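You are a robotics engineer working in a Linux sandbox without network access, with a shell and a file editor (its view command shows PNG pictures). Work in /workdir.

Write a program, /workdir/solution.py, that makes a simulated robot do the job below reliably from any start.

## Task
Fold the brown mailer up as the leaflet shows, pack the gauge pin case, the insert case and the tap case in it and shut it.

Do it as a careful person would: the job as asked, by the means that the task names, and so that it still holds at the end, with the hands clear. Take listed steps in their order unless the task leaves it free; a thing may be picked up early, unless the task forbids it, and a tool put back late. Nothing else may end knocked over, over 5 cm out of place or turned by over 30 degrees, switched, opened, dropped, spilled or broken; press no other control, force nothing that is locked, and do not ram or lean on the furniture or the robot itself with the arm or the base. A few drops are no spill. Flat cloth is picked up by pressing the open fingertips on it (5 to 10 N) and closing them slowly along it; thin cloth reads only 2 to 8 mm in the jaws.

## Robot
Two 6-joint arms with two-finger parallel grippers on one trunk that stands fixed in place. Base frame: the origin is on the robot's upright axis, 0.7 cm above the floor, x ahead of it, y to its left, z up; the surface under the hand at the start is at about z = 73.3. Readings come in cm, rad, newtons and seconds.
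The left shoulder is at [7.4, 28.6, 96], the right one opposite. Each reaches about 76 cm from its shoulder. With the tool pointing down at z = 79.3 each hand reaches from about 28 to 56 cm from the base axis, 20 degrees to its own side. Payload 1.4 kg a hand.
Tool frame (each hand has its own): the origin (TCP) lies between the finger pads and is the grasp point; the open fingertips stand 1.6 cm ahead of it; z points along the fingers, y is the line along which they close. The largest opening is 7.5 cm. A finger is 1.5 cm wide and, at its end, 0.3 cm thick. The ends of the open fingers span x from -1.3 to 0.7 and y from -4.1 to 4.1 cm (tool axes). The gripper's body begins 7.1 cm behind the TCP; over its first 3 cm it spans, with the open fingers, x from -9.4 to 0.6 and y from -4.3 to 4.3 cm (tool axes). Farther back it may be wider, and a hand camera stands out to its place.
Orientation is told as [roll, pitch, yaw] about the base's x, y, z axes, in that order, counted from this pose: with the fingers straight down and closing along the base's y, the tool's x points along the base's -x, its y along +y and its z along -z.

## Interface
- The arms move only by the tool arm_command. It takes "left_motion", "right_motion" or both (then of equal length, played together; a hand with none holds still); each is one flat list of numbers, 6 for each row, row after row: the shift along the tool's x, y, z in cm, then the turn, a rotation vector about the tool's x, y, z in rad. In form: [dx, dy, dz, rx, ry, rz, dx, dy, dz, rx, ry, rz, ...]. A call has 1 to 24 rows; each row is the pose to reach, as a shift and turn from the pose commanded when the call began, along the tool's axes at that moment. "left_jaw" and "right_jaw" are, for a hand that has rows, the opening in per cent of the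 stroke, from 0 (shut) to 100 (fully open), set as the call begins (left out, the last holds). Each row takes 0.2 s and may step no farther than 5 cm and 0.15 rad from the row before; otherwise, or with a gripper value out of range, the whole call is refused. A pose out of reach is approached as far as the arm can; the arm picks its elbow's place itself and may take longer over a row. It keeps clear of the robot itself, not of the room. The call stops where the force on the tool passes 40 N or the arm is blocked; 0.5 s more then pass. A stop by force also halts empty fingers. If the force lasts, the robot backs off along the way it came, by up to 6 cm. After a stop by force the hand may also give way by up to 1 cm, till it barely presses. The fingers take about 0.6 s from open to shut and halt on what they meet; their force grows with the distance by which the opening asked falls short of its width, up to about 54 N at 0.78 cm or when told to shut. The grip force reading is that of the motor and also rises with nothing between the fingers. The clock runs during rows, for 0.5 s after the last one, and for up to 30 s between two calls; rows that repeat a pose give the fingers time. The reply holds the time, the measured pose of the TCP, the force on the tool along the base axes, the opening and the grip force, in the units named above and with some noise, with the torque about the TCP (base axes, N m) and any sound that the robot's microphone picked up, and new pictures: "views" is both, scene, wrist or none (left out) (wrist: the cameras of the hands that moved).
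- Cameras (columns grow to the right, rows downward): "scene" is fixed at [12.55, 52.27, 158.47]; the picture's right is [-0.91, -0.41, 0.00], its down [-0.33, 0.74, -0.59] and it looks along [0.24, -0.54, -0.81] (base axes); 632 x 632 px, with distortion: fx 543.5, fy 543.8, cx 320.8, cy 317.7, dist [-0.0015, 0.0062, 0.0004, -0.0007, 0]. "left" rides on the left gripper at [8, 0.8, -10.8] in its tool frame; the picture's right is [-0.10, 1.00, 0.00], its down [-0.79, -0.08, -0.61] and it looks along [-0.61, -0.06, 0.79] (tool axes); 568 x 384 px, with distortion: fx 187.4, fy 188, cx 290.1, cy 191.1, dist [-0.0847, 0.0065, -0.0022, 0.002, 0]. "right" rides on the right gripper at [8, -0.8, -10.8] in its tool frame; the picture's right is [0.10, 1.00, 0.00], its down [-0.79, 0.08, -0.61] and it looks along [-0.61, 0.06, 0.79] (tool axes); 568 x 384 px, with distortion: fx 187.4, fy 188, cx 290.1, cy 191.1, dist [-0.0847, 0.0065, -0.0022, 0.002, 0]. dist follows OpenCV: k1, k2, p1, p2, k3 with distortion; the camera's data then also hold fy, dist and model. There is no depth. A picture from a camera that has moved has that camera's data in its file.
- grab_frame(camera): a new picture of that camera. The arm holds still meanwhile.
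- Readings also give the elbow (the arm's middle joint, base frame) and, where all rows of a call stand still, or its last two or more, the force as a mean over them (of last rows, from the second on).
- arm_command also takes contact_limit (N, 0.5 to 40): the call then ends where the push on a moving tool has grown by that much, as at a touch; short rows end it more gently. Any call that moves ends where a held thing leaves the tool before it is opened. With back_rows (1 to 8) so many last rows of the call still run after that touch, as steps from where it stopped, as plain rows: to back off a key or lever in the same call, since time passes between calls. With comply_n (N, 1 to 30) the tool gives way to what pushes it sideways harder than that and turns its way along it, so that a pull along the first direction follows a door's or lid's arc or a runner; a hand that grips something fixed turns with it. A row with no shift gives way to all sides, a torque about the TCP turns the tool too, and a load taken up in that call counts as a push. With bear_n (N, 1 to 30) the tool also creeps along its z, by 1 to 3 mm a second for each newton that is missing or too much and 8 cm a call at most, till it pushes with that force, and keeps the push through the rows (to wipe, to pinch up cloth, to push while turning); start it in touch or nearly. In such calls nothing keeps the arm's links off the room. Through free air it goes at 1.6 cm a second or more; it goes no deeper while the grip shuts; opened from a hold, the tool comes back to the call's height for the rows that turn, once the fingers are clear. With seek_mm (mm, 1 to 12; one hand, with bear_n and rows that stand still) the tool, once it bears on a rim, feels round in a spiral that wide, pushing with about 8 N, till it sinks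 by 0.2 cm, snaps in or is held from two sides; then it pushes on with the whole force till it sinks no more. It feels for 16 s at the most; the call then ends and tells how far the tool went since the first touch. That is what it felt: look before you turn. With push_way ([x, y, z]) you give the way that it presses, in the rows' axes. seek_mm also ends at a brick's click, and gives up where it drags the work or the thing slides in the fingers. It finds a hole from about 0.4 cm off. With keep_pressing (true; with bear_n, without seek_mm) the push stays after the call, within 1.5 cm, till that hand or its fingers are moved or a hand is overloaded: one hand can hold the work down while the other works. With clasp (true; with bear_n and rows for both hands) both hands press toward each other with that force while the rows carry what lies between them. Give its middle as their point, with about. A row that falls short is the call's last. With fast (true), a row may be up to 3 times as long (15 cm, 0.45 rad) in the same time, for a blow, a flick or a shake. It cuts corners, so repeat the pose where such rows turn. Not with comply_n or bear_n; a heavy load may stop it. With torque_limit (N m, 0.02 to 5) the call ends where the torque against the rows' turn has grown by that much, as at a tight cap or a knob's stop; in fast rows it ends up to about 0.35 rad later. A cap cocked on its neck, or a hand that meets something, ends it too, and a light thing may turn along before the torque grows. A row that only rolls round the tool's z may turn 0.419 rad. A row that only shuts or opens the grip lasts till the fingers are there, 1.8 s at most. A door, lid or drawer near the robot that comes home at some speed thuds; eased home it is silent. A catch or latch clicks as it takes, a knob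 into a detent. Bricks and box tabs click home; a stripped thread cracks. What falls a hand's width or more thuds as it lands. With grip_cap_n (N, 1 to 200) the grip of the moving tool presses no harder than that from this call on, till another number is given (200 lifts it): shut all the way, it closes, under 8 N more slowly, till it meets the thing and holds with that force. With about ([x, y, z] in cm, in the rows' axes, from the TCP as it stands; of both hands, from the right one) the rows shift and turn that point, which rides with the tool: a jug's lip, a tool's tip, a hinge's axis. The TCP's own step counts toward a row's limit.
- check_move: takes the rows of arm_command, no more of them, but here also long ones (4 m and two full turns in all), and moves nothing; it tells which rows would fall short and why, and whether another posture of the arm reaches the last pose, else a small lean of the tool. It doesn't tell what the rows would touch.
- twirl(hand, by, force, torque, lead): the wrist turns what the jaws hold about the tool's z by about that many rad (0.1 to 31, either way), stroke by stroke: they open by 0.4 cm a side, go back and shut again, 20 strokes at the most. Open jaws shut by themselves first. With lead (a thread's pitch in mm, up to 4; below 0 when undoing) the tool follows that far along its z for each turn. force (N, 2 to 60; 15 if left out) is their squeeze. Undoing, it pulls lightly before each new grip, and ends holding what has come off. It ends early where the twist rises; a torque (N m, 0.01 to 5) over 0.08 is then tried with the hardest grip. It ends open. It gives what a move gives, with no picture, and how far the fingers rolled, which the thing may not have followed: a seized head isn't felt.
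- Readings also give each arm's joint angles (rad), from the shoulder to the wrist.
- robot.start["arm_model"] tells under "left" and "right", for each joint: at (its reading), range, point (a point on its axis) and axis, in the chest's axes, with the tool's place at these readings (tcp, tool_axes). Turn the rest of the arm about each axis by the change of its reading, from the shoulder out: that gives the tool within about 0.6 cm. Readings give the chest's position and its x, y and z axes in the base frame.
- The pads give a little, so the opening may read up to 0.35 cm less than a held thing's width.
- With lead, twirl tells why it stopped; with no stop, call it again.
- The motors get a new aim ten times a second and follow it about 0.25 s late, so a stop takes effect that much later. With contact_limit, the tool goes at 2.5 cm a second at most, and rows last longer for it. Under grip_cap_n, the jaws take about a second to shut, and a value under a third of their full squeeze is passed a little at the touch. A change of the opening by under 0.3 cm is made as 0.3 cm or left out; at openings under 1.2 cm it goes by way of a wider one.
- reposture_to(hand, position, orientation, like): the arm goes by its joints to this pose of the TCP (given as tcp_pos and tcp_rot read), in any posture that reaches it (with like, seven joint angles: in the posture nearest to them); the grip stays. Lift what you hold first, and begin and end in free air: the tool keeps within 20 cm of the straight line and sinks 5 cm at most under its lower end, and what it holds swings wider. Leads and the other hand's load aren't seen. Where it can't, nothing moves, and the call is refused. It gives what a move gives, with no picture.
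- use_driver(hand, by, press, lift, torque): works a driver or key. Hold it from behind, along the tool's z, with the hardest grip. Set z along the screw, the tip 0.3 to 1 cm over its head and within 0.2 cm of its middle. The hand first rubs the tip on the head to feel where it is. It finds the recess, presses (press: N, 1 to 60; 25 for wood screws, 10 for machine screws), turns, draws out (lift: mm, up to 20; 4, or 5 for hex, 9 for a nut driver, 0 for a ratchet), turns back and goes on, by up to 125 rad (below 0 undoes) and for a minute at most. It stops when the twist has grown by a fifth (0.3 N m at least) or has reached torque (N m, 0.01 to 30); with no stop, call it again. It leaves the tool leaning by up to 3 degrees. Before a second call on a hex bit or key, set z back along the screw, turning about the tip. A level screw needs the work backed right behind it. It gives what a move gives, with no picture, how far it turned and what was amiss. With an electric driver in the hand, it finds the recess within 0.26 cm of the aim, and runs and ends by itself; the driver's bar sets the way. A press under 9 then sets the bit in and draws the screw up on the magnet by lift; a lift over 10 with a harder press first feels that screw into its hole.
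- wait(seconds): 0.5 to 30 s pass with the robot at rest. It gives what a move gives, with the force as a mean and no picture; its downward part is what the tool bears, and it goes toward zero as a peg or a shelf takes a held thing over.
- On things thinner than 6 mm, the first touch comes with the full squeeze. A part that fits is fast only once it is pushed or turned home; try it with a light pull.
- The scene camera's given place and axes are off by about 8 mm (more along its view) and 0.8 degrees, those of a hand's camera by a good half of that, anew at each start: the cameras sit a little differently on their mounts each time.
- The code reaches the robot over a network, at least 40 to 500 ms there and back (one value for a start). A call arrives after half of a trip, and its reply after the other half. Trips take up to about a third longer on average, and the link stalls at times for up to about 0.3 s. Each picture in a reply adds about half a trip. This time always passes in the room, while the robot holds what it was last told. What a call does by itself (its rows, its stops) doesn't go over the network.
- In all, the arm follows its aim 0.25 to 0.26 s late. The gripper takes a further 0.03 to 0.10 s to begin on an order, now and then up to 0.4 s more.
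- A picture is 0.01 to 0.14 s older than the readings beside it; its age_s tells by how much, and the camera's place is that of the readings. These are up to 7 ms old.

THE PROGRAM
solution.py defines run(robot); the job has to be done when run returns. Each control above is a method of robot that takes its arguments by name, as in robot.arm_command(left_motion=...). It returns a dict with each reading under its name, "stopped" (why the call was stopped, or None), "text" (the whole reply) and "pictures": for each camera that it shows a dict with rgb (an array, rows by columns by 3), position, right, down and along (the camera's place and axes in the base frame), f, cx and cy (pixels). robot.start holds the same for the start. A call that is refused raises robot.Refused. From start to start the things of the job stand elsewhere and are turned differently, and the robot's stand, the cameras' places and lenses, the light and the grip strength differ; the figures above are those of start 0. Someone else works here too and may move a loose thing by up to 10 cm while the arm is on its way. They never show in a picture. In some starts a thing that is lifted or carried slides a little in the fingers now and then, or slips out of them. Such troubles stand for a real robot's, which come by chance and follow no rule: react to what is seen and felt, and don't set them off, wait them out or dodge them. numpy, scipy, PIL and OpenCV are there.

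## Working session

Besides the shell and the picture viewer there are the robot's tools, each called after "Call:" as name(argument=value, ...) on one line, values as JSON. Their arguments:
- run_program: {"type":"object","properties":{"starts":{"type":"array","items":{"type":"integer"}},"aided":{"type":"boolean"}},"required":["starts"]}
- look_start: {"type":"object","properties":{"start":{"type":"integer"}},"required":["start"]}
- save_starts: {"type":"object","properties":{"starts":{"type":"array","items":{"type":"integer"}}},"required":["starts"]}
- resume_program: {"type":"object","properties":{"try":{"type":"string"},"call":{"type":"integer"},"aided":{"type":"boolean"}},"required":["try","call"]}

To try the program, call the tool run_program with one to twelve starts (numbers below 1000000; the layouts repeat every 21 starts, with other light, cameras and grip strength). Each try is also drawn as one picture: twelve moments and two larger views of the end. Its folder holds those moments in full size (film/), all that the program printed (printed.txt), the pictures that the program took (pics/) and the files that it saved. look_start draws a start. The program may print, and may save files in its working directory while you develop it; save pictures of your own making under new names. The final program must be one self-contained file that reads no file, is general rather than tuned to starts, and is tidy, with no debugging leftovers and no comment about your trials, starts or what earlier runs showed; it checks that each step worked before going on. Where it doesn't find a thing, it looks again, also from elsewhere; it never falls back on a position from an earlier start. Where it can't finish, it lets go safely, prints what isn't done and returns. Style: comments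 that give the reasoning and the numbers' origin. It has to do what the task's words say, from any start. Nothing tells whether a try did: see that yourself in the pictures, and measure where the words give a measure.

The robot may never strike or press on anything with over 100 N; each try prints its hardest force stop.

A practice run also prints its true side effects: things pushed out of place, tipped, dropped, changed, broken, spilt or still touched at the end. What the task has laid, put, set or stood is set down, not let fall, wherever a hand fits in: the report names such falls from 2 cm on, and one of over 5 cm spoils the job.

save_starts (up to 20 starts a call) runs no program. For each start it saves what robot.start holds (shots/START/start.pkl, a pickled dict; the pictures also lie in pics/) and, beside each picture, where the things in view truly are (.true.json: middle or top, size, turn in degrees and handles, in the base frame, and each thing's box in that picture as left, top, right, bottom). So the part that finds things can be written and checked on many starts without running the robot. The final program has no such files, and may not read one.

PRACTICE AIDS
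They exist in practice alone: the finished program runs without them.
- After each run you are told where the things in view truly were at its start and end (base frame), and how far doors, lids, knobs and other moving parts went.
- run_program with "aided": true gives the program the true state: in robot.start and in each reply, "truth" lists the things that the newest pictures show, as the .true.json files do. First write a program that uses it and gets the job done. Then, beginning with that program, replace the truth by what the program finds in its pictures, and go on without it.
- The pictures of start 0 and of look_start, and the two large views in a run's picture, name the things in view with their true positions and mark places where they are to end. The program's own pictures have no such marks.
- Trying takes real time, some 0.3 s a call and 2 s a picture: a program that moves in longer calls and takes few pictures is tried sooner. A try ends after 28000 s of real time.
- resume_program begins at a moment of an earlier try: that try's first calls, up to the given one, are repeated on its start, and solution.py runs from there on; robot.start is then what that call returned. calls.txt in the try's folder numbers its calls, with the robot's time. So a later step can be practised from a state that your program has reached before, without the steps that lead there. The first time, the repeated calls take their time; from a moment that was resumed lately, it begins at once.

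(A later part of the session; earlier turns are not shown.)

```bash
cd /workdir; wc src/*.py; ls dev
```

```text
   280   1715  12092 src/a_base.py
   411   2672  21671 src/b_vision.py
   279   1711  13993 src/c_motion.py
   196   1349  10530 src/d_survey.py
   340   1983  16361 src/e_plan.py
   165   1004   8441 src/f_walls.py
   180   1176   8984 src/g_sides.py
   197   1264  10090 src/h_cases.py
   126    782   6236 src/i_lid.py
    83    409   3645 src/y_job.py
  2257  14065 112043 total
aid.py
cal1.py
cal2.py
cal3.py
common.py
cs.py
dry.py
dryall.sh
e1.py
e2.py
e3.py
e4.py
e5.py
e6.py
e7.py
e8.py
ed.py
env.py
fmap.py
geo.py
guard.py
harness.py
kin.py
l.sh
lay.py
lib0.py
logs.py
m1.py
mk.py
mont.py
o.sh
ortho.py
out.sh
out.txt
outline.py
pics.py
pnp.py
rm.py
scan.py
st.py
sysid.py
t.py
tab.py
top.py
top2.py
top3.py
tr.py
vis0.py
x1.py
x10.py
x2.py
x3.py
x4.py
x5.py
x6.py
x7.py
x8.py
x9.py
xa.py
zoom.py
```

```bash
cd /workdir; cat src/e_plan.py
```

```text
# ------------------------------------------------------------------ planning

# A stroke of work is a list of keys: a hand's pose and opening, the mailer's shape by then, and
# the other hand's pose while it holds the mailer. A way to do a stroke names the working hand,
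# and makes the keys for a given mailer.
Key = namedtuple("Key", "pose opening mailer hold", defaults=(None,))
Way = namedtuple("Way", "side make")

PLACES = np.array(list(itertools.product(np.arange(30, 55, 2.0), np.arange(-20, 25, 4.0),
                                         np.radians(np.arange(-210, 31, 10)))))
BLANK_MIDDLE = vec(0, 4.5, 0)   # centre of the least circle round the flat blank


def ways(make, sides=SIDE, **choices):
    return [Way(side, partial(make, **dict(zip(choices, values))))
            for values in itertools.product(*choices.values()) for side in sides]


def stacked(keys):
    return np.array([key.pose.p for key in keys]), np.array([key.pose.R for key in keys])


def ease(cell, side, p, R):
    """How freely an arm passes through poses (..., K): its least room at the joints' limits
    (0.1 rad counts 1) and at the chest (1 is 2 cm). A low fingertip must be over the bench."""
    q, room = joints_for(side, p, R)
    over_bench = np.where(p[..., 2] < cell.bench.z + 0.6, cell.bench.inward(p) - 4, 9)
    result = np.minimum(10 * room, over_bench).min(-1) - 9.0 * (abs(np.diff(q[..., 5])) > 2).any(-1)
    result, some = np.array(result), result > 0
    result[some] = np.minimum(result[some], chest_gap(arm_beads(side, q[some], 0)).min(-1) - 1)
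    return result


def swept(side, keys):
    """The arm's beads at each key."""
    postures = joints_for(side, *stacked(keys))[0] if keys else []
    return [arm_beads(side, q, key.opening) for q, key in zip(postures, keys)]


def margin(cell, side, keys, first=FINGER_BEADS):
    """A stroke's least room to spare, from the bead `first` on. 1 is just enough, 3 plenty."""
    result = min(ease(cell, side, *stacked(keys)), 3)
    if result > 0:
        for spheres, key in zip(swept(side, keys), keys):
            # The beads stand out a little beyond the hand, and card may be brushed.
            result = min(result, 0.5 + 2 * cell.bench_gap(spheres[first:]), 1.7 + 2 * card_gap(spheres[first:], key.mailer),
                         gap_between(spheres, cell.obstacles["leaflet"]) - 1)
    return result


def holding(keys):
    """The same stroke as the holding hand sees it."""
    return [Key(key.hold, 0.3, key.mailer) for key in keys if key.hold]


def working(keys):
    return [key for key in keys if key.pose]


def joint_margin(cell, side, keys):
    """The margin of both hands, and between them."""
    result, both = margin(cell, side, working(keys)), [key for key in working(keys) if key.hold]
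    if both and result > 0:
        gaps = map(gap_between, swept(side, both), swept(OTHER[side], holding(both)))
        result = min(result, margin(cell, OTHER[side], holding(keys)), min(gaps) - ARM_GAP - 0.5)
    return result


def ranked(cell, options, mailer):
    """(margin, way) for the ways that will do, the best first."""
    rated = [(joint_margin(cell, way.side, way.make(mailer)), way) for way in options]
    return sorted((pair for pair in rated if pair[0] >= 1), key=lambda pair: -min(pair[0], 2.5))


def will_do(cell, options, mailer):
    return any(joint_margin(cell, way.side, way.make(mailer)) > 1.3 for way in options)


def carried_to(mailer, places, points):
    """Where points that ride with the mailer come to lie for each of its places."""
    spin = turn((places[:, 2:] - mailer.place[2]) * UP)
    return (points - mailer.p * [1, 1, 0]) @ spin.transpose(0, 2, 1) + places[:, None] * [1, 1, 0], spin


def ease_at(cell, side, keys, places):
    if not keys:
        return 9
    p, R = stacked(keys)
    p, spin = carried_to(cell.mailer, places, p)
    return ease(cell, side, p, spin[:, None] @ R)


def outline_beads(mailer, places):
    points = carried_to(mailer, places, mailer.spread(EDGE_POINT[::6], EDGE_PANEL[::6]))[0]
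    return np.concatenate([points, 0.5 + 0 * points[..., :1]], -1)


def standing_room(cell, mailer, places):
    """How well the mailer stays on the bench and off the leaflet at each place; 1 is enough."""
    room = cell.bench.inward(carried_to(mailer, places, mailer.point([BLANK_MIDDLE / 2]))[0][:, 0]) - 7.5
    if mailer.angles["back wall"] > 70:
        corners = carried_to(mailer, places, mailer.point(PANELS["floor"].outline))[0]
        room = cell.bench.inward(corners).min(-1) - 1.5
    return np.minimum(room, [gap_between(spheres, cell.obstacles["leaflet"][::6]) - 1
                             for spheres in outline_beads(mailer, places)])


def arrange(cell, *strokes):
    """The best way to do the first stroke, with no case in its path. If there is none, the mailer
    is moved, to a place that suits the other strokes as well if that can be."""
    for attempt in range(16):
        mailer = cell.mailer
        here = ranked(cell, strokes[0], mailer)
        if here:
            side, keys = here[0][1].side, here[0][1].make(mailer)
            hands = [*swept(side, working(keys)), *swept(OTHER[side], holding(keys))]
            if make_room(cell, hands, [key.mailer for key in keys]):
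                continue
            return here[0][1]
        room = np.minimum(standing_room(cell, mailer, PLACES) + 1, 3)
        for options in strokes:
            some, best = room > 1, 0
            for way in options:
                keys = way.make(mailer)
                best = np.maximum(best, np.minimum(ease_at(cell, way.side, working(keys), PLACES[some]),
                                                   ease_at(cell, OTHER[way.side], holding(keys), PLACES[some])))
            room[some] = np.minimum(room[some], best)
        cost = norm((PLACES - mailer.place)[:, :2]) / 12 + abs(wrap(PLACES[:, 2] - mailer.place[2])) - 1.5 * room
        order = [k for k in np.argsort(cost) if room[k] > 1.2]
        goal = next((PLACES[k] for k in order[:30] + order[30::5]
                     if all(will_do(cell, options, mailer.put(PLACES[k])) for options in strokes)), None)
        if goal is not None:
            (carry if mailer.angles["front wall"] > 70 else drag)(cell, goal)
        elif len(strokes) > 1:
            strokes = strokes[:-1]
        else:
            break
    raise Trouble("the mailer cannot be brought within reach")


def watching(cell, side, target, swing):
    """A pose high up, with the arm swung so many degrees inward, whose camera faces the target."""
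    out = vec(cosd(swing), -SIDE[side] * sind(swing), 0)
    tip = SHOULDER * [1, SIDE[side], 0] + 32 * out + (cell.bench.z + 23) * UP
    sight = unit((target - tip) * [1, 1, 0])
    return Pose(tip, axes(0.25 * out + 0.25 * sight - UP, -sight - 0.7 * out))


def stand_by(cell, side, keys=(), target=None):
    """Takes an idle hand out of the way of the other hand's keys, to where it can watch."""
    others = np.vstack([cell.beads(OTHER[side]), *swept(OTHER[side], keys)])
    for swing in range(20, -70, -15):
        pose = watching(cell, side, cell.mailer.p if target is None else target, swing)
        spheres = swept(side, [Key(pose, STROKE, None)])[0]
        if min([gap_between(spheres, others) - ARM_GAP - 2, cell.work_gap(spheres, cell.mailer)]
               + [cell.work_gap(spheres, key.mailer) for key in keys]) > 3:
            break
    if apart(pose, cell.pose(side))[0] > 2:
        cell.travel(side, pose)


def approach(cell, way):
    """Brings a hand to its first key, and corrects it by what the cameras see from there.
    Returns the keys for the mailer as it now lies."""
    keys = way.make(cell.mailer)
    cell.travel(way.side, keys[0].pose, None if len(cell.arms[way.side].load) else keys[0].opening)
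    look(cell)
    fresh = way.make(cell.mailer)
    if apart(fresh[0].pose, keys[0].pose)[0] > 1.5:
        raise Trouble("the mailer is not where it was")
    cell.move({way.side: [fresh[0].pose]})
    cell.settle(way.side)
    return fresh


def follow(cell, side, keys, speed=4.0, **options):
    if not cell.move({side: [key.pose for key in keys]}, speed, **options):
        raise Trouble(f"the {side} hand was stopped")


def withdraw(cell, side, far=3.0, opening=None):
    """Takes the load off a hand and draws it back along its fingers."""
    goal = cell.arms[side].goal
    if opening is not None:
        cell.move({side: [shifted(goal, 0)]}, 8)
        cell.grip(side, opening)
        cell.arms[side].anchor = None
    cell.move({side: [shifted(goal, 0), shifted(goal, -far * goal.R[:, 2])]}, 8)


# Where the jaws pinch a long wall or its ear: how far along, and how steeply the fingers come in.
Grasp = namedtuple("Grasp", "panel along slant camera")


def grasp_pose(mailer, grasp, back=0.0, press=0.0, balance=0.0):
    """The hand on a wall. It presses the floor onto the bench `balance` in from that wall's crease."""
    s = 1 if "back" in grasp.panel else -1
    fingers = vec(-grasp.camera * cosd(grasp.slant), -s * sind(grasp.slant), 0)
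    pose = mailer.pose(vec(grasp.along, s * (HALF_DEPTH + 3.4), 0) - back * fingers, fingers, (grasp.camera, 0, 0),
                       panel=grasp.panel)
    answer = mailer.point((np.clip(grasp.along, -9, 9), s * (HALF_DEPTH - balance), 0))
    return Pose(pose.p, pose.R, -press * UP, np.cross(answer - pose.p, -press * UP))


def pinch(cell, side):
    if cell.grip(side, 0, grip_cap_n=200) < 0.12:   # card reads 0.26
        withdraw(cell, side, 4, 2.6)
        raise Trouble(f"the {side} hand has missed the card")


def riding(pose, panel, before, after):
    """A pose that keeps its place on a panel while the mailer changes."""
    origin, M = before.frames[panel]
    return after.pose((pose.p - origin) @ M, pose.R[:, 2] @ M, pose.R[:, 0] @ M, panel=panel)


def squared(mailer):
    return mailer.bent({"front wall": 90})


def hold_keys(mailer, grasp):
    """The first keys of a two-handed stroke: the holder comes down on the front wall and sets it upright."""
    return [Key(None, 0, shape, grasp_pose(shape, grasp, back))
            for shape, back in ((mailer, 4), (mailer, 0), (squared(mailer), 0))]


def take_hold(cell, way):
    """The other hand pinches the front wall. Returns the way that is left for the working hand."""
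    holder = OTHER[way.side]
    stand_by(cell, way.side, holding(way.make(cell.mailer)))
    keys = approach(cell, Way(holder, lambda mailer: [key._replace(opening=2.6) for key in holding(way.make(mailer))]))
    follow(cell, holder, keys[1:2])
    pinch(cell, holder)
    cell.arms[holder].anchor = keys[2].pose
    follow(cell, holder, keys[2:3])
    cell.settle(holder, within=0.2)
    cell.tracker.assume({"front wall": 90}, 1.5)
    look(cell, shift=1.5)
    return Way(way.side, lambda mailer: working(way.make(mailer)))


# ------------------------------------------------------------------ moving the mailer

DRAG_PRESS = 8.0        # clearly more than the joints' friction
BENCH_FRICTION = 0.5
DRAG_SPOTS = [vec(x, y, HALF_CARD) for x, y in ((-19, 0), (19, 0), (-12.5, 0), (12.5, 0), (0, 0), (-6, -8), (6, -8),
                                                (-6, 8), (6, 8), (-6, 17), (6, 17), (0, 24))]


def upright(side, tip, push=(0, 0, 0)):
    """The hand pointing down with its camera toward its shoulder; far out it leans to reach."""
    out = (tip - SHOULDER * [1, SIDE[side], 1]) * [1, 1, 0]
    lean = np.clip((norm(out) - 36) * 1.5, 0, 50)
    return Pose(tip, axes(sind(lean) * unit(out) - cosd(lean) * UP, -out), vec(*push))


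def drag_keys(side, mailer, places, spot):
    tips = carried_to(mailer, places, mailer.point([spot]))[0][:, 0]
    pushes = DRAG_PRESS * (BENCH_FRICTION * unit(np.gradient(tips, axis=0)) - UP)
    poses = [upright(side, tips[0] + 2 * UP), upright(side, tips[0]), upright(side, tips[0], -DRAG_PRESS * UP)]
    poses += [upright(side, tip, push) for tip, push in zip(tips, pushes)]
    poses += [upright(side, tips[-1], -DRAG_PRESS * UP), upright(side, tips[-1]), upright(side, tips[-1] + 3 * UP)]
    return [Key(pose, 0, mailer.put(place)) for pose, place in zip(poses, [places[0]] * 3 + [*places] + [places[-1]] * 3)]


def legs_toward(cell, goal):
    """Rows of places that lead toward a goal and keep the mailer on the bench, the longest first."""
    mailer = cell.mailer
    start, end = mailer.point(BLANK_MIDDLE), mailer.put(goal).point(BLANK_MIDDLE)
    swing = wrap(goal[2] - mailer.place[2])
    least = min(standing_room(cell, mailer, mailer.place[None])[0] - 0.3, 0.5)
    detours = sorted(itertools.product((-8, -4, 0, 4, 8), (-12, -6, 0, 6, 12), [0]), key=norm)
    for limit, detour in [(2.4, detours[0]), *itertools.product((1.3, 0.9, 0.5, 0.0), detours)]:
        shares = np.linspace(0, 1, 6)[:, None]
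        yaws = mailer.place[2] + np.clip(swing, -limit, limit) * shares
        places = start + (end + detour - start) * shares - turn(yaws * UP) @ BLANK_MIDDLE
        places[:, 2:] = yaws
        if standing_room(cell, mailer, places).min() >= least and norm((places[-1] - places[0]) * [1, 1, 15]) > 0.5:
            yield places


def plan_drag(cell, goal):
    """The longest drag toward a place that two fingertips can make: its places, and both hands' keys."""
    mailer = cell.mailer
    spots = [spot for spot in DRAG_SPOTS if mailer.distance(mailer.point(spot)).min() < 0.1]
    for places in legs_toward(cell, goal):
        strokes = {side: [drag_keys(side, mailer, places, spot) for spot in spots] for side in SIDE}
        strokes = [[(keys, swept(side, keys)) for keys in strokes[side] if margin(cell, side, keys, TIP_BEADS) > 1]
                   for side in SIDE]
        pairs = [(norm(left[1].pose.p - right[1].pose.p), left, right)
                 for (left, own), (right, other) in itertools.product(*strokes)
                 if min(map(gap_between, own, other)) > ARM_GAP + 2]
        span, left, right = max(pairs, key=lambda pair: pair[0], default=(0, 0, 0))
        if span > 17:   # wide enough to turn the blank with little force
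            return places, {"left": left, "right": right}
    raise Trouble("the blank cannot be dragged from where it lies")


def drag(cell, goal):
    places, strokes = plan_drag(cell, goal)
    if make_room(cell, [], map(cell.mailer.put, places)):
        return
    print('  drag',cell.mailer.place*[1,1,57.3],places[-1]*[1,1,57.3],'goal',goal*[1,1,57.3])
    for side in sorted(SIDE, key=lambda side: -gap_between(swept(side, strokes[side])[0], cell.beads(OTHER[side]))):
        cell.travel(side, strokes[side][0].pose, 0)
    look(cell)
    if norm((cell.mailer.place - places[0]) * [1, 1, 0]) + 20 * abs(wrap(cell.mailer.place - places[0])[2]) < 1.5:
        cell.move({side: [key.pose for key in keys] for side, keys in strokes.items()}, 7)
        cell.tracker.expect(cell.mailer.put(places[-1]), 2)
        look(cell, shift=4)
        tell(cell,f'dragged {cell.match:.2f}')


def carry_keys(mailer, places, along, slant, camera):
    grasp = Grasp("front wall", along, slant, camera)
    shapes = [mailer, mailer, *map(mailer.put, places[1:]), mailer.put(places[-1])]
    return [Key(grasp_pose(shape, grasp, back), 2.6, shape) for shape, back in zip(shapes, [4] + [0] * len(places) + [4])]


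def carry(cell, goal):
    """Once the front wall stands, one hand slides the mailer by it."""
    for places in legs_toward(cell, goal):
        options = ways(partial(carry_keys, places=places), slant=(75, 60, 90), along=(-4, 4), camera=(-1, 1))
        for _, way in ranked(cell, options, cell.mailer)[:1]:
            if make_room(cell, swept(way.side, way.make(cell.mailer)), map(cell.mailer.put, places)):
                return
            print('  carry',way.side,{k:v for k,v in way.make.keywords.items() if k!='places'},places[-1]*[1,1,57.3],'goal',goal*[1,1,57.3])
            stand_by(cell, OTHER[way.side], way.make(cell.mailer))
            keys = approach(cell, way)
            follow(cell, way.side, keys[1:2])
            pinch(cell, way.side)
            follow(cell, way.side, keys[2:-1], 8); hand(cell,way.side,'carried')
            withdraw(cell, way.side, 4, 2.6)
            cell.tracker.expect(keys[-1].mailer, 2)
            look(cell, shift=3)
            tell(cell,f'carried {cell.match:.2f}')
            return
    raise Trouble("the mailer cannot be carried from where it stands")
```

```bash
cd /workdir; cat src/a_base.py
```

```text
"""Folds a flat mailer, packs three cases in it and shuts it.

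Lengths are in cm, forces in N, joint angles in rad and crease angles in degrees.
"""
import itertools
from collections import namedtuple
from functools import partial

import cv2
import numpy as np
from scipy.spatial.transform import Rotation

UP = np.array([0.0, 0.0, 1.0])
SIDE = {"left": 1, "right": -1}
OTHER = {"left": "right", "right": "left"}


class Trouble(Exception):
    """A step cannot be done as things stand."""


# ------------------------------------------------------------------ geometry

def vec(*parts):
    return np.array(parts, float)


def unit(v):
    v = np.asarray(v, float)
    return v / (np.linalg.norm(v, axis=-1, keepdims=True) + 1e-12)


def norm(v):
    return np.linalg.norm(v, axis=-1)


def dot(a, b):
    return (a * b).sum(-1)


def sind(a):
    return np.sin(np.radians(a))


def cosd(a):
    return np.cos(np.radians(a))


def wrap(a):
    return (a + np.pi) % (2 * np.pi) - np.pi


def turn(rotvec):
    return Rotation.from_rotvec(rotvec).as_matrix()


def turn_of(matrix):
    return Rotation.from_matrix(matrix).as_rotvec()


def axes(z, x):
    """Axes with the given z, and x as near to the given one as may be."""
    z = unit(z)
    x = unit(np.asarray(x, float) - z * np.dot(x, z))
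    return np.c_[x, np.cross(z, x), z]


# ------------------------------------------------------------------ the arms

# A hand's pose is that of the point midway between the fingertips, TIP ahead of the TCP.
# push and twist are the force and the torque that it is to put on the work there.
Pose = namedtuple("Pose", "p R push twist", defaults=(np.zeros(3), np.zeros(3)))
TIP = 1.6
STROKE = 7.5

# Link lengths and joint ranges, as robot.start["arm_model"] gives them.
SHOULDER = vec(6, 30, 96)
UPPER_ARM, FOREARM, WRIST_LINK, ELBOW_ZERO = 26.4, 25.225, 7.4, 1.811
WRIST = vec(-4.4, 0, -16.63 - TIP)
Q_LOW = vec(-2.58, -1.535, 0.035, -1.535, 0.035, -2.059)
Q_HIGH = vec(3.01, 2.059, 3.054, 1.535, 3.106, 2.059)

Chain = namedtuple("Chain", "p R points axes")


def chain(side, q):
    """The tip's pose, and a point on and the direction of each joint axis; q is (..., 6)."""
    s = SIDE[side]
    q1, q2, q3, q4, q5, q6 = np.moveaxis(np.asarray(q, float), -1, 0)[..., None]
    out = np.cos(q1) * vec(1, 0, 0) - s * np.sin(q1) * vec(0, 1, 0)
    across = np.cos(q1) * vec(0, 1, 0) + s * np.sin(q1) * vec(1, 0, 0)

    def rising(a):
        return np.cos(a) * out + np.sin(a) * UP

    root = SHOULDER * [1, s, 1] + 0 * out
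    shoulder = root + 2 * out
    elbow = shoulder + UPPER_ARM * rising(np.pi / 2 - q2)
    knuckle = elbow + FOREARM * rising(ELBOW_ZERO - q2 - q3)
    pitch = np.pi / 2 - q2 - q3 - q4
    wrist = knuckle + WRIST_LINK * rising(pitch)
    pivot = rising(pitch + np.pi / 2)
    z = np.sin(q5) * rising(pitch) - s * np.cos(q5) * across
    level = np.sin(q5) * across + s * np.cos(q5) * rising(pitch)
    x = -np.cos(q6) * pivot - s * np.sin(q6) * level
    y = np.cos(q6) * level - s * np.sin(q6) * pivot
    R = np.stack([x, y, z], -1)
    return Chain(wrist - R @ WRIST, R, np.stack([root, shoulder, elbow, knuckle, wrist, wrist], -2),
                 np.stack([-s * UP + 0 * out, across, across, across, s * pivot, -s * z], -2))


def joints_for(side, p, R):
    """Joint angles for tip poses, and how far (rad) they stay inside the arm's limits."""
    s = SIDE[side]
    x, y, z = np.moveaxis(R, -1, 0)
    wrist = p + R @ WRIST - SHOULDER * [1, s, 1]
    out = unit(wrist * [1, 1, 0])
    pitch = np.arctan2(dot(z, out), -z[..., 2]) - np.pi / 2
    pivot = -np.sin(pitch)[..., None] * out + np.cos(pitch)[..., None] * UP
    far = dot(wrist, out) - 2 - WRIST_LINK * np.cos(pitch)
    high = wrist[..., 2] - WRIST_LINK * np.sin(pitch)
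    span = np.hypot(far, high)
    bend = np.arccos(np.clip((span ** 2 - UPPER_ARM ** 2 - FOREARM ** 2) / (2 * UPPER_ARM * FOREARM), -1, 1))
    rise = np.arctan2(high, far) + np.arctan2(FOREARM * np.sin(bend), UPPER_ARM + FOREARM * np.cos(bend))
    q2 = np.pi / 2 - rise
    q3 = ELBOW_ZERO - np.pi / 2 + bend
    q = np.stack([-s * np.arctan2(out[..., 1], out[..., 0]), q2, q3, np.pi / 2 - pitch - q2 - q3,
                  np.arccos(np.clip(s * np.cross(z, out)[..., 2], -1, 1)),
                  np.arctan2(-s * dot(y, pivot), -dot(x, pivot))], -1)
    return q, np.minimum(np.minimum(q - Q_LOW, Q_HIGH - q).min(-1), (UPPER_ARM + FOREARM - span) / 10)


def jacobian(side, q):
    """The tip's shift (cm) and turn for one rad of each joint, 6 x 6."""
    c = chain(side, q)
    return np.r_[np.cross(c.axes, c.p - c.points).T, c.axes.T]


def beads(a, b, count, radius):
    """A row of spheres (x, y, z, r) from a to b."""
    centres = np.linspace(a, b, count, axis=-2)
    return np.concatenate([centres, np.full(centres.shape[:-1] + (1,), radius)], -1)


# Spheres that fill the hand, in the tip's axes, sized from the robot's description and its
# pictures. A finger is a flat triangle: straight on the camera's side, with a heel opposite.
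FINGER = np.vstack([beads((0.4, 0.15, -0.15), (-0.4, 0.15, -0.15), 2, 0.15),
                    beads((0.35, 0.25, -1.3), (-1.5, 0.25, -1.3), 3, 0.25),
                    beads((0.25, 0.35, -2.6), (-2.7, 0.35, -2.6), 3, 0.35),
                    beads((0, 0.65, -4.3), (-4.4, 0.65, -4.3), 4, 0.65),
                    beads((-0.5, 1.1, -7), (-8.3, 1.1, -7), 5, 1.2)])
PALM = np.vstack([beads((-0.5, y, -9.6), (-8.3, y, -9.6), 4, 1.5) for y in (-3.2, 0, 3.2)]
                 + [beads((-4.4, 0, -12.5), (-4.4, 0, -19), 3, 3.3), [(-8.3, 0, -12, 1.6)],
                    beads((0, 0, -13.9), (6, 0, -13.5), 4, 1.0), [(8.7, 0, -13.3, 2.2)]])
TIP_BEADS = 2 * np.count_nonzero(FINGER[:, 2] > -2)
FINGER_BEADS = 2 * len(FINGER)
HAND_BEADS = FINGER_BEADS + len(PALM)


def arm_beads(side, q, opening, *load):
    """Spheres that fill the fingers from the tips on, the rest of the hand and the arm, in that order."""
    c = chain(side, q)
    finger = FINGER + [0, opening / 2, 0, 0]
    local = np.vstack([np.hstack([finger, finger * [1, -1, 1, 1]]).reshape(-1, 4), PALM, *load])
    centres = local[:, :3] @ np.swapaxes(c.R, -1, -2) + c.p[..., None, :]
    hand = np.concatenate([centres, 0 * centres[..., :1] + local[:, 3:]], -1)
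    _, shoulder, elbow, knuckle, wrist, _ = np.moveaxis(c.points, -2, 0)
    motor = SIDE[side] * c.axes[..., 4, :]
    along = unit(knuckle - elbow)
    crank = elbow + 5.8 * np.cross(along, c.axes[..., 1, :]) + 1.4 * along
    return np.concatenate([hand, beads(wrist + 3.5 * motor, wrist + 7 * motor, 2, 3.5),
                           beads(knuckle, knuckle, 1, 4.4), beads(knuckle, crank, 7, 3.5),
                           beads(crank, elbow, 2, 5.2), beads(elbow, (elbow + shoulder) / 2, 4, 3.5)], -2)


# ------------------------------------------------------------------ the mailer

HALF_CARD = 0.15
HALF_DEPTH = 5.4   # from the floor's middle to the front and back creases
HALF_WIDTH = 9.8   # to the side creases
HEIGHT = 5.8

Panel = namedtuple("Panel", "parent outward crease outline")


def blank_panels():
    """The flat blank, measured in its pictures.

    The origin is the floor's middle, y points to the lid, and left is -x. A panel hangs on its
    parent by a crease that lies `crease` from the origin, square to `outward`.
    """
    def mirror(outline):
        return [(-x, y) for x, y in reversed(outline)]

    def flip(outline):
        return [(x, -y) for x, y in reversed(outline)]

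    def whole(half):
        return half + mirror(half)

    ear = [(9.5, 5.68), (14.2, 5.68), (14.5, 6.0), (14.5, 9.5), (12.0, 10.85), (9.5, 11.08)]
    inner = [(21.98, 1.7), (22.25, 1.8), (22.25, 3.8), (21.98, 3.9), (21.98, 4.82), (16.3, 5.15)]
    wing = [(8.7, 11.5), (10.4, 12.1), (11.7, 13.2), (12.9, 14.8), (13.6, 16.3), (13.6, 19.3), (8.7, 21.1)]
    rows = {
        "floor": (None, (0, 1), 0, whole([(9.8, -5.4), (9.8, 5.4)])),
        "front wall": ("floor", (0, -1), 5.4,
                       whole([(0.55, -10.25), (0.95, -10.65), (1.1, -11.2), (9.5, -11.2), (9.5, -5.4)])),
        "back wall": ("floor", (0, 1), 5.4, whole([(9.5, 5.4), (9.5, 11.2)])),
        "lid": ("back wall", (0, 1), 11.2, whole([(8.7, 11.2), (8.7, 21.7)])),
        "tuck flap": ("lid", (0, 1), 21.7,
                      whole([(8.35, 21.7), (8.15, 25.0), (7.8, 25.95), (7.2, 26.55), (6.3, 26.9)])),
    }
    for side, s, place in (("right", 1, list), ("left", -1, mirror)):
        rows[side + " front ear"] = ("front wall", (s, 0), 9.5, place(flip(ear)))
        rows[side + " back ear"] = ("back wall", (s, 0), 9.5, place(ear))
        rows[side + " outer wall"] = ("floor", (s, 0), 9.8,
                                      place([(9.8, -5.55), (15.6, -5.55), (15.6, 5.55), (9.8, 5.55)]))
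        rows[side + " wall top"] = (side + " outer wall", (s, 0), 15.6,
                                    place([(15.6, -5.2), (16.3, -5.2), (16.3, 5.2), (15.6, 5.2)]))
        rows[side + " inner wall"] = (side + " wall top", (s, 0), 16.3, place(flip(inner) + inner))
        rows[side + " lid wing"] = ("lid", (s, 0), 8.7, place(wing))
    return {name: Panel(parent, vec(*outward, 0), crease, np.c_[outline, np.zeros(len(outline))])
            for name, (parent, outward, crease, outline) in rows.items()}


PANELS = blank_panels()
NAMES = list(PANELS)
CREASES = NAMES[1:]
# Maps of the blank at 1 mm a cell, with its origin at cell 300: each panel, and the distance to it.
PANEL_MASKS = np.array([cv2.fillPoly(np.zeros((600, 600), np.uint8), [np.int32(panel.outline[:, :2] * 10 + 300.5)], 1)
                        for panel in PANELS.values()]) > 0
PANEL_AWAY = np.array([cv2.distanceTransform(np.uint8(~mask), cv2.DIST_L2, 5) / 10 for mask in PANEL_MASKS])


class Mailer:
    """The floor's place p and axes R, and the angle of each crease."""

    def __init__(self, p, R, angles=None):
        self.p, self.R = p, R
        self.angles = {**dict.fromkeys(CREASES, 0.0), **(angles or {})}
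        self.place = vec(p[0], p[1], np.arctan2(R[1, 0] - R[0, 1], R[0, 0] + R[1, 1]))
        self.frames = {"floor": (p, R)}
        for name in CREASES:
            parent, outward, crease, _ = PANELS[name]
            origin, M = self.frames[parent]
            bend = cv2.Rodrigues(np.radians(self.angles[name]) * vec(outward[1], -outward[0], 0))[0]
            self.frames[name] = (origin + M @ (outward - bend @ outward) * crease, M @ bend)
        self.origins = np.array([self.frames[name][0] for name in NAMES])
        self.axes = np.array([self.frames[name][1] for name in NAMES])

    def bent(self, angles):
        return Mailer(self.p, self.R, {**self.angles, **angles})

    def put(self, place):
        return Mailer(vec(place[0], place[1], self.p[2]), turn(place[2] * UP), self.angles)

    def tilted(self, degrees, about, lift=0.0):
        """Turned by a rotation vector about a point, both in the floor's axes, and then lifted."""
        R = self.R @ turn(np.radians(degrees))
        return Mailer(self.point(about) - R @ vec(*about) + lift * UP, R, self.angles)

    def point(self, local, panel="floor"):
        origin, M = self.frames[panel]
        return origin + np.asarray(local, float) @ M.T

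    def spread(self, points, panels):
        """Where points of the blank are, each on the panel with the given number."""
        return self.origins[panels] + np.einsum("nij,nj->ni", self.axes[panels], points)

    def pose(self, tip, z, x, push=(0, 0, 0), twist=(0, 0, 0), panel="floor"):
        """A hand's pose, given in the axes of one panel."""
        M = self.frames[panel][1]
        return Pose(self.point(tip, panel), M @ axes(z, x), M @ vec(*push), M @ vec(*twist))

    def distance(self, points):
        """From each point to each panel."""
        local = np.einsum("...nj,njk->...nk", points[..., None, :] - self.origins, self.axes)
        x, y = np.moveaxis(np.clip(local[..., :2] * 10 + 300.5, 0, 599).astype(int), -1, 0)
        aside = PANEL_AWAY[np.arange(len(NAMES)), y, x] + np.maximum(abs(local[..., :2]).max(-1) - 30, 0)
        return np.hypot(aside, local[..., 2]) - HALF_CARD
```

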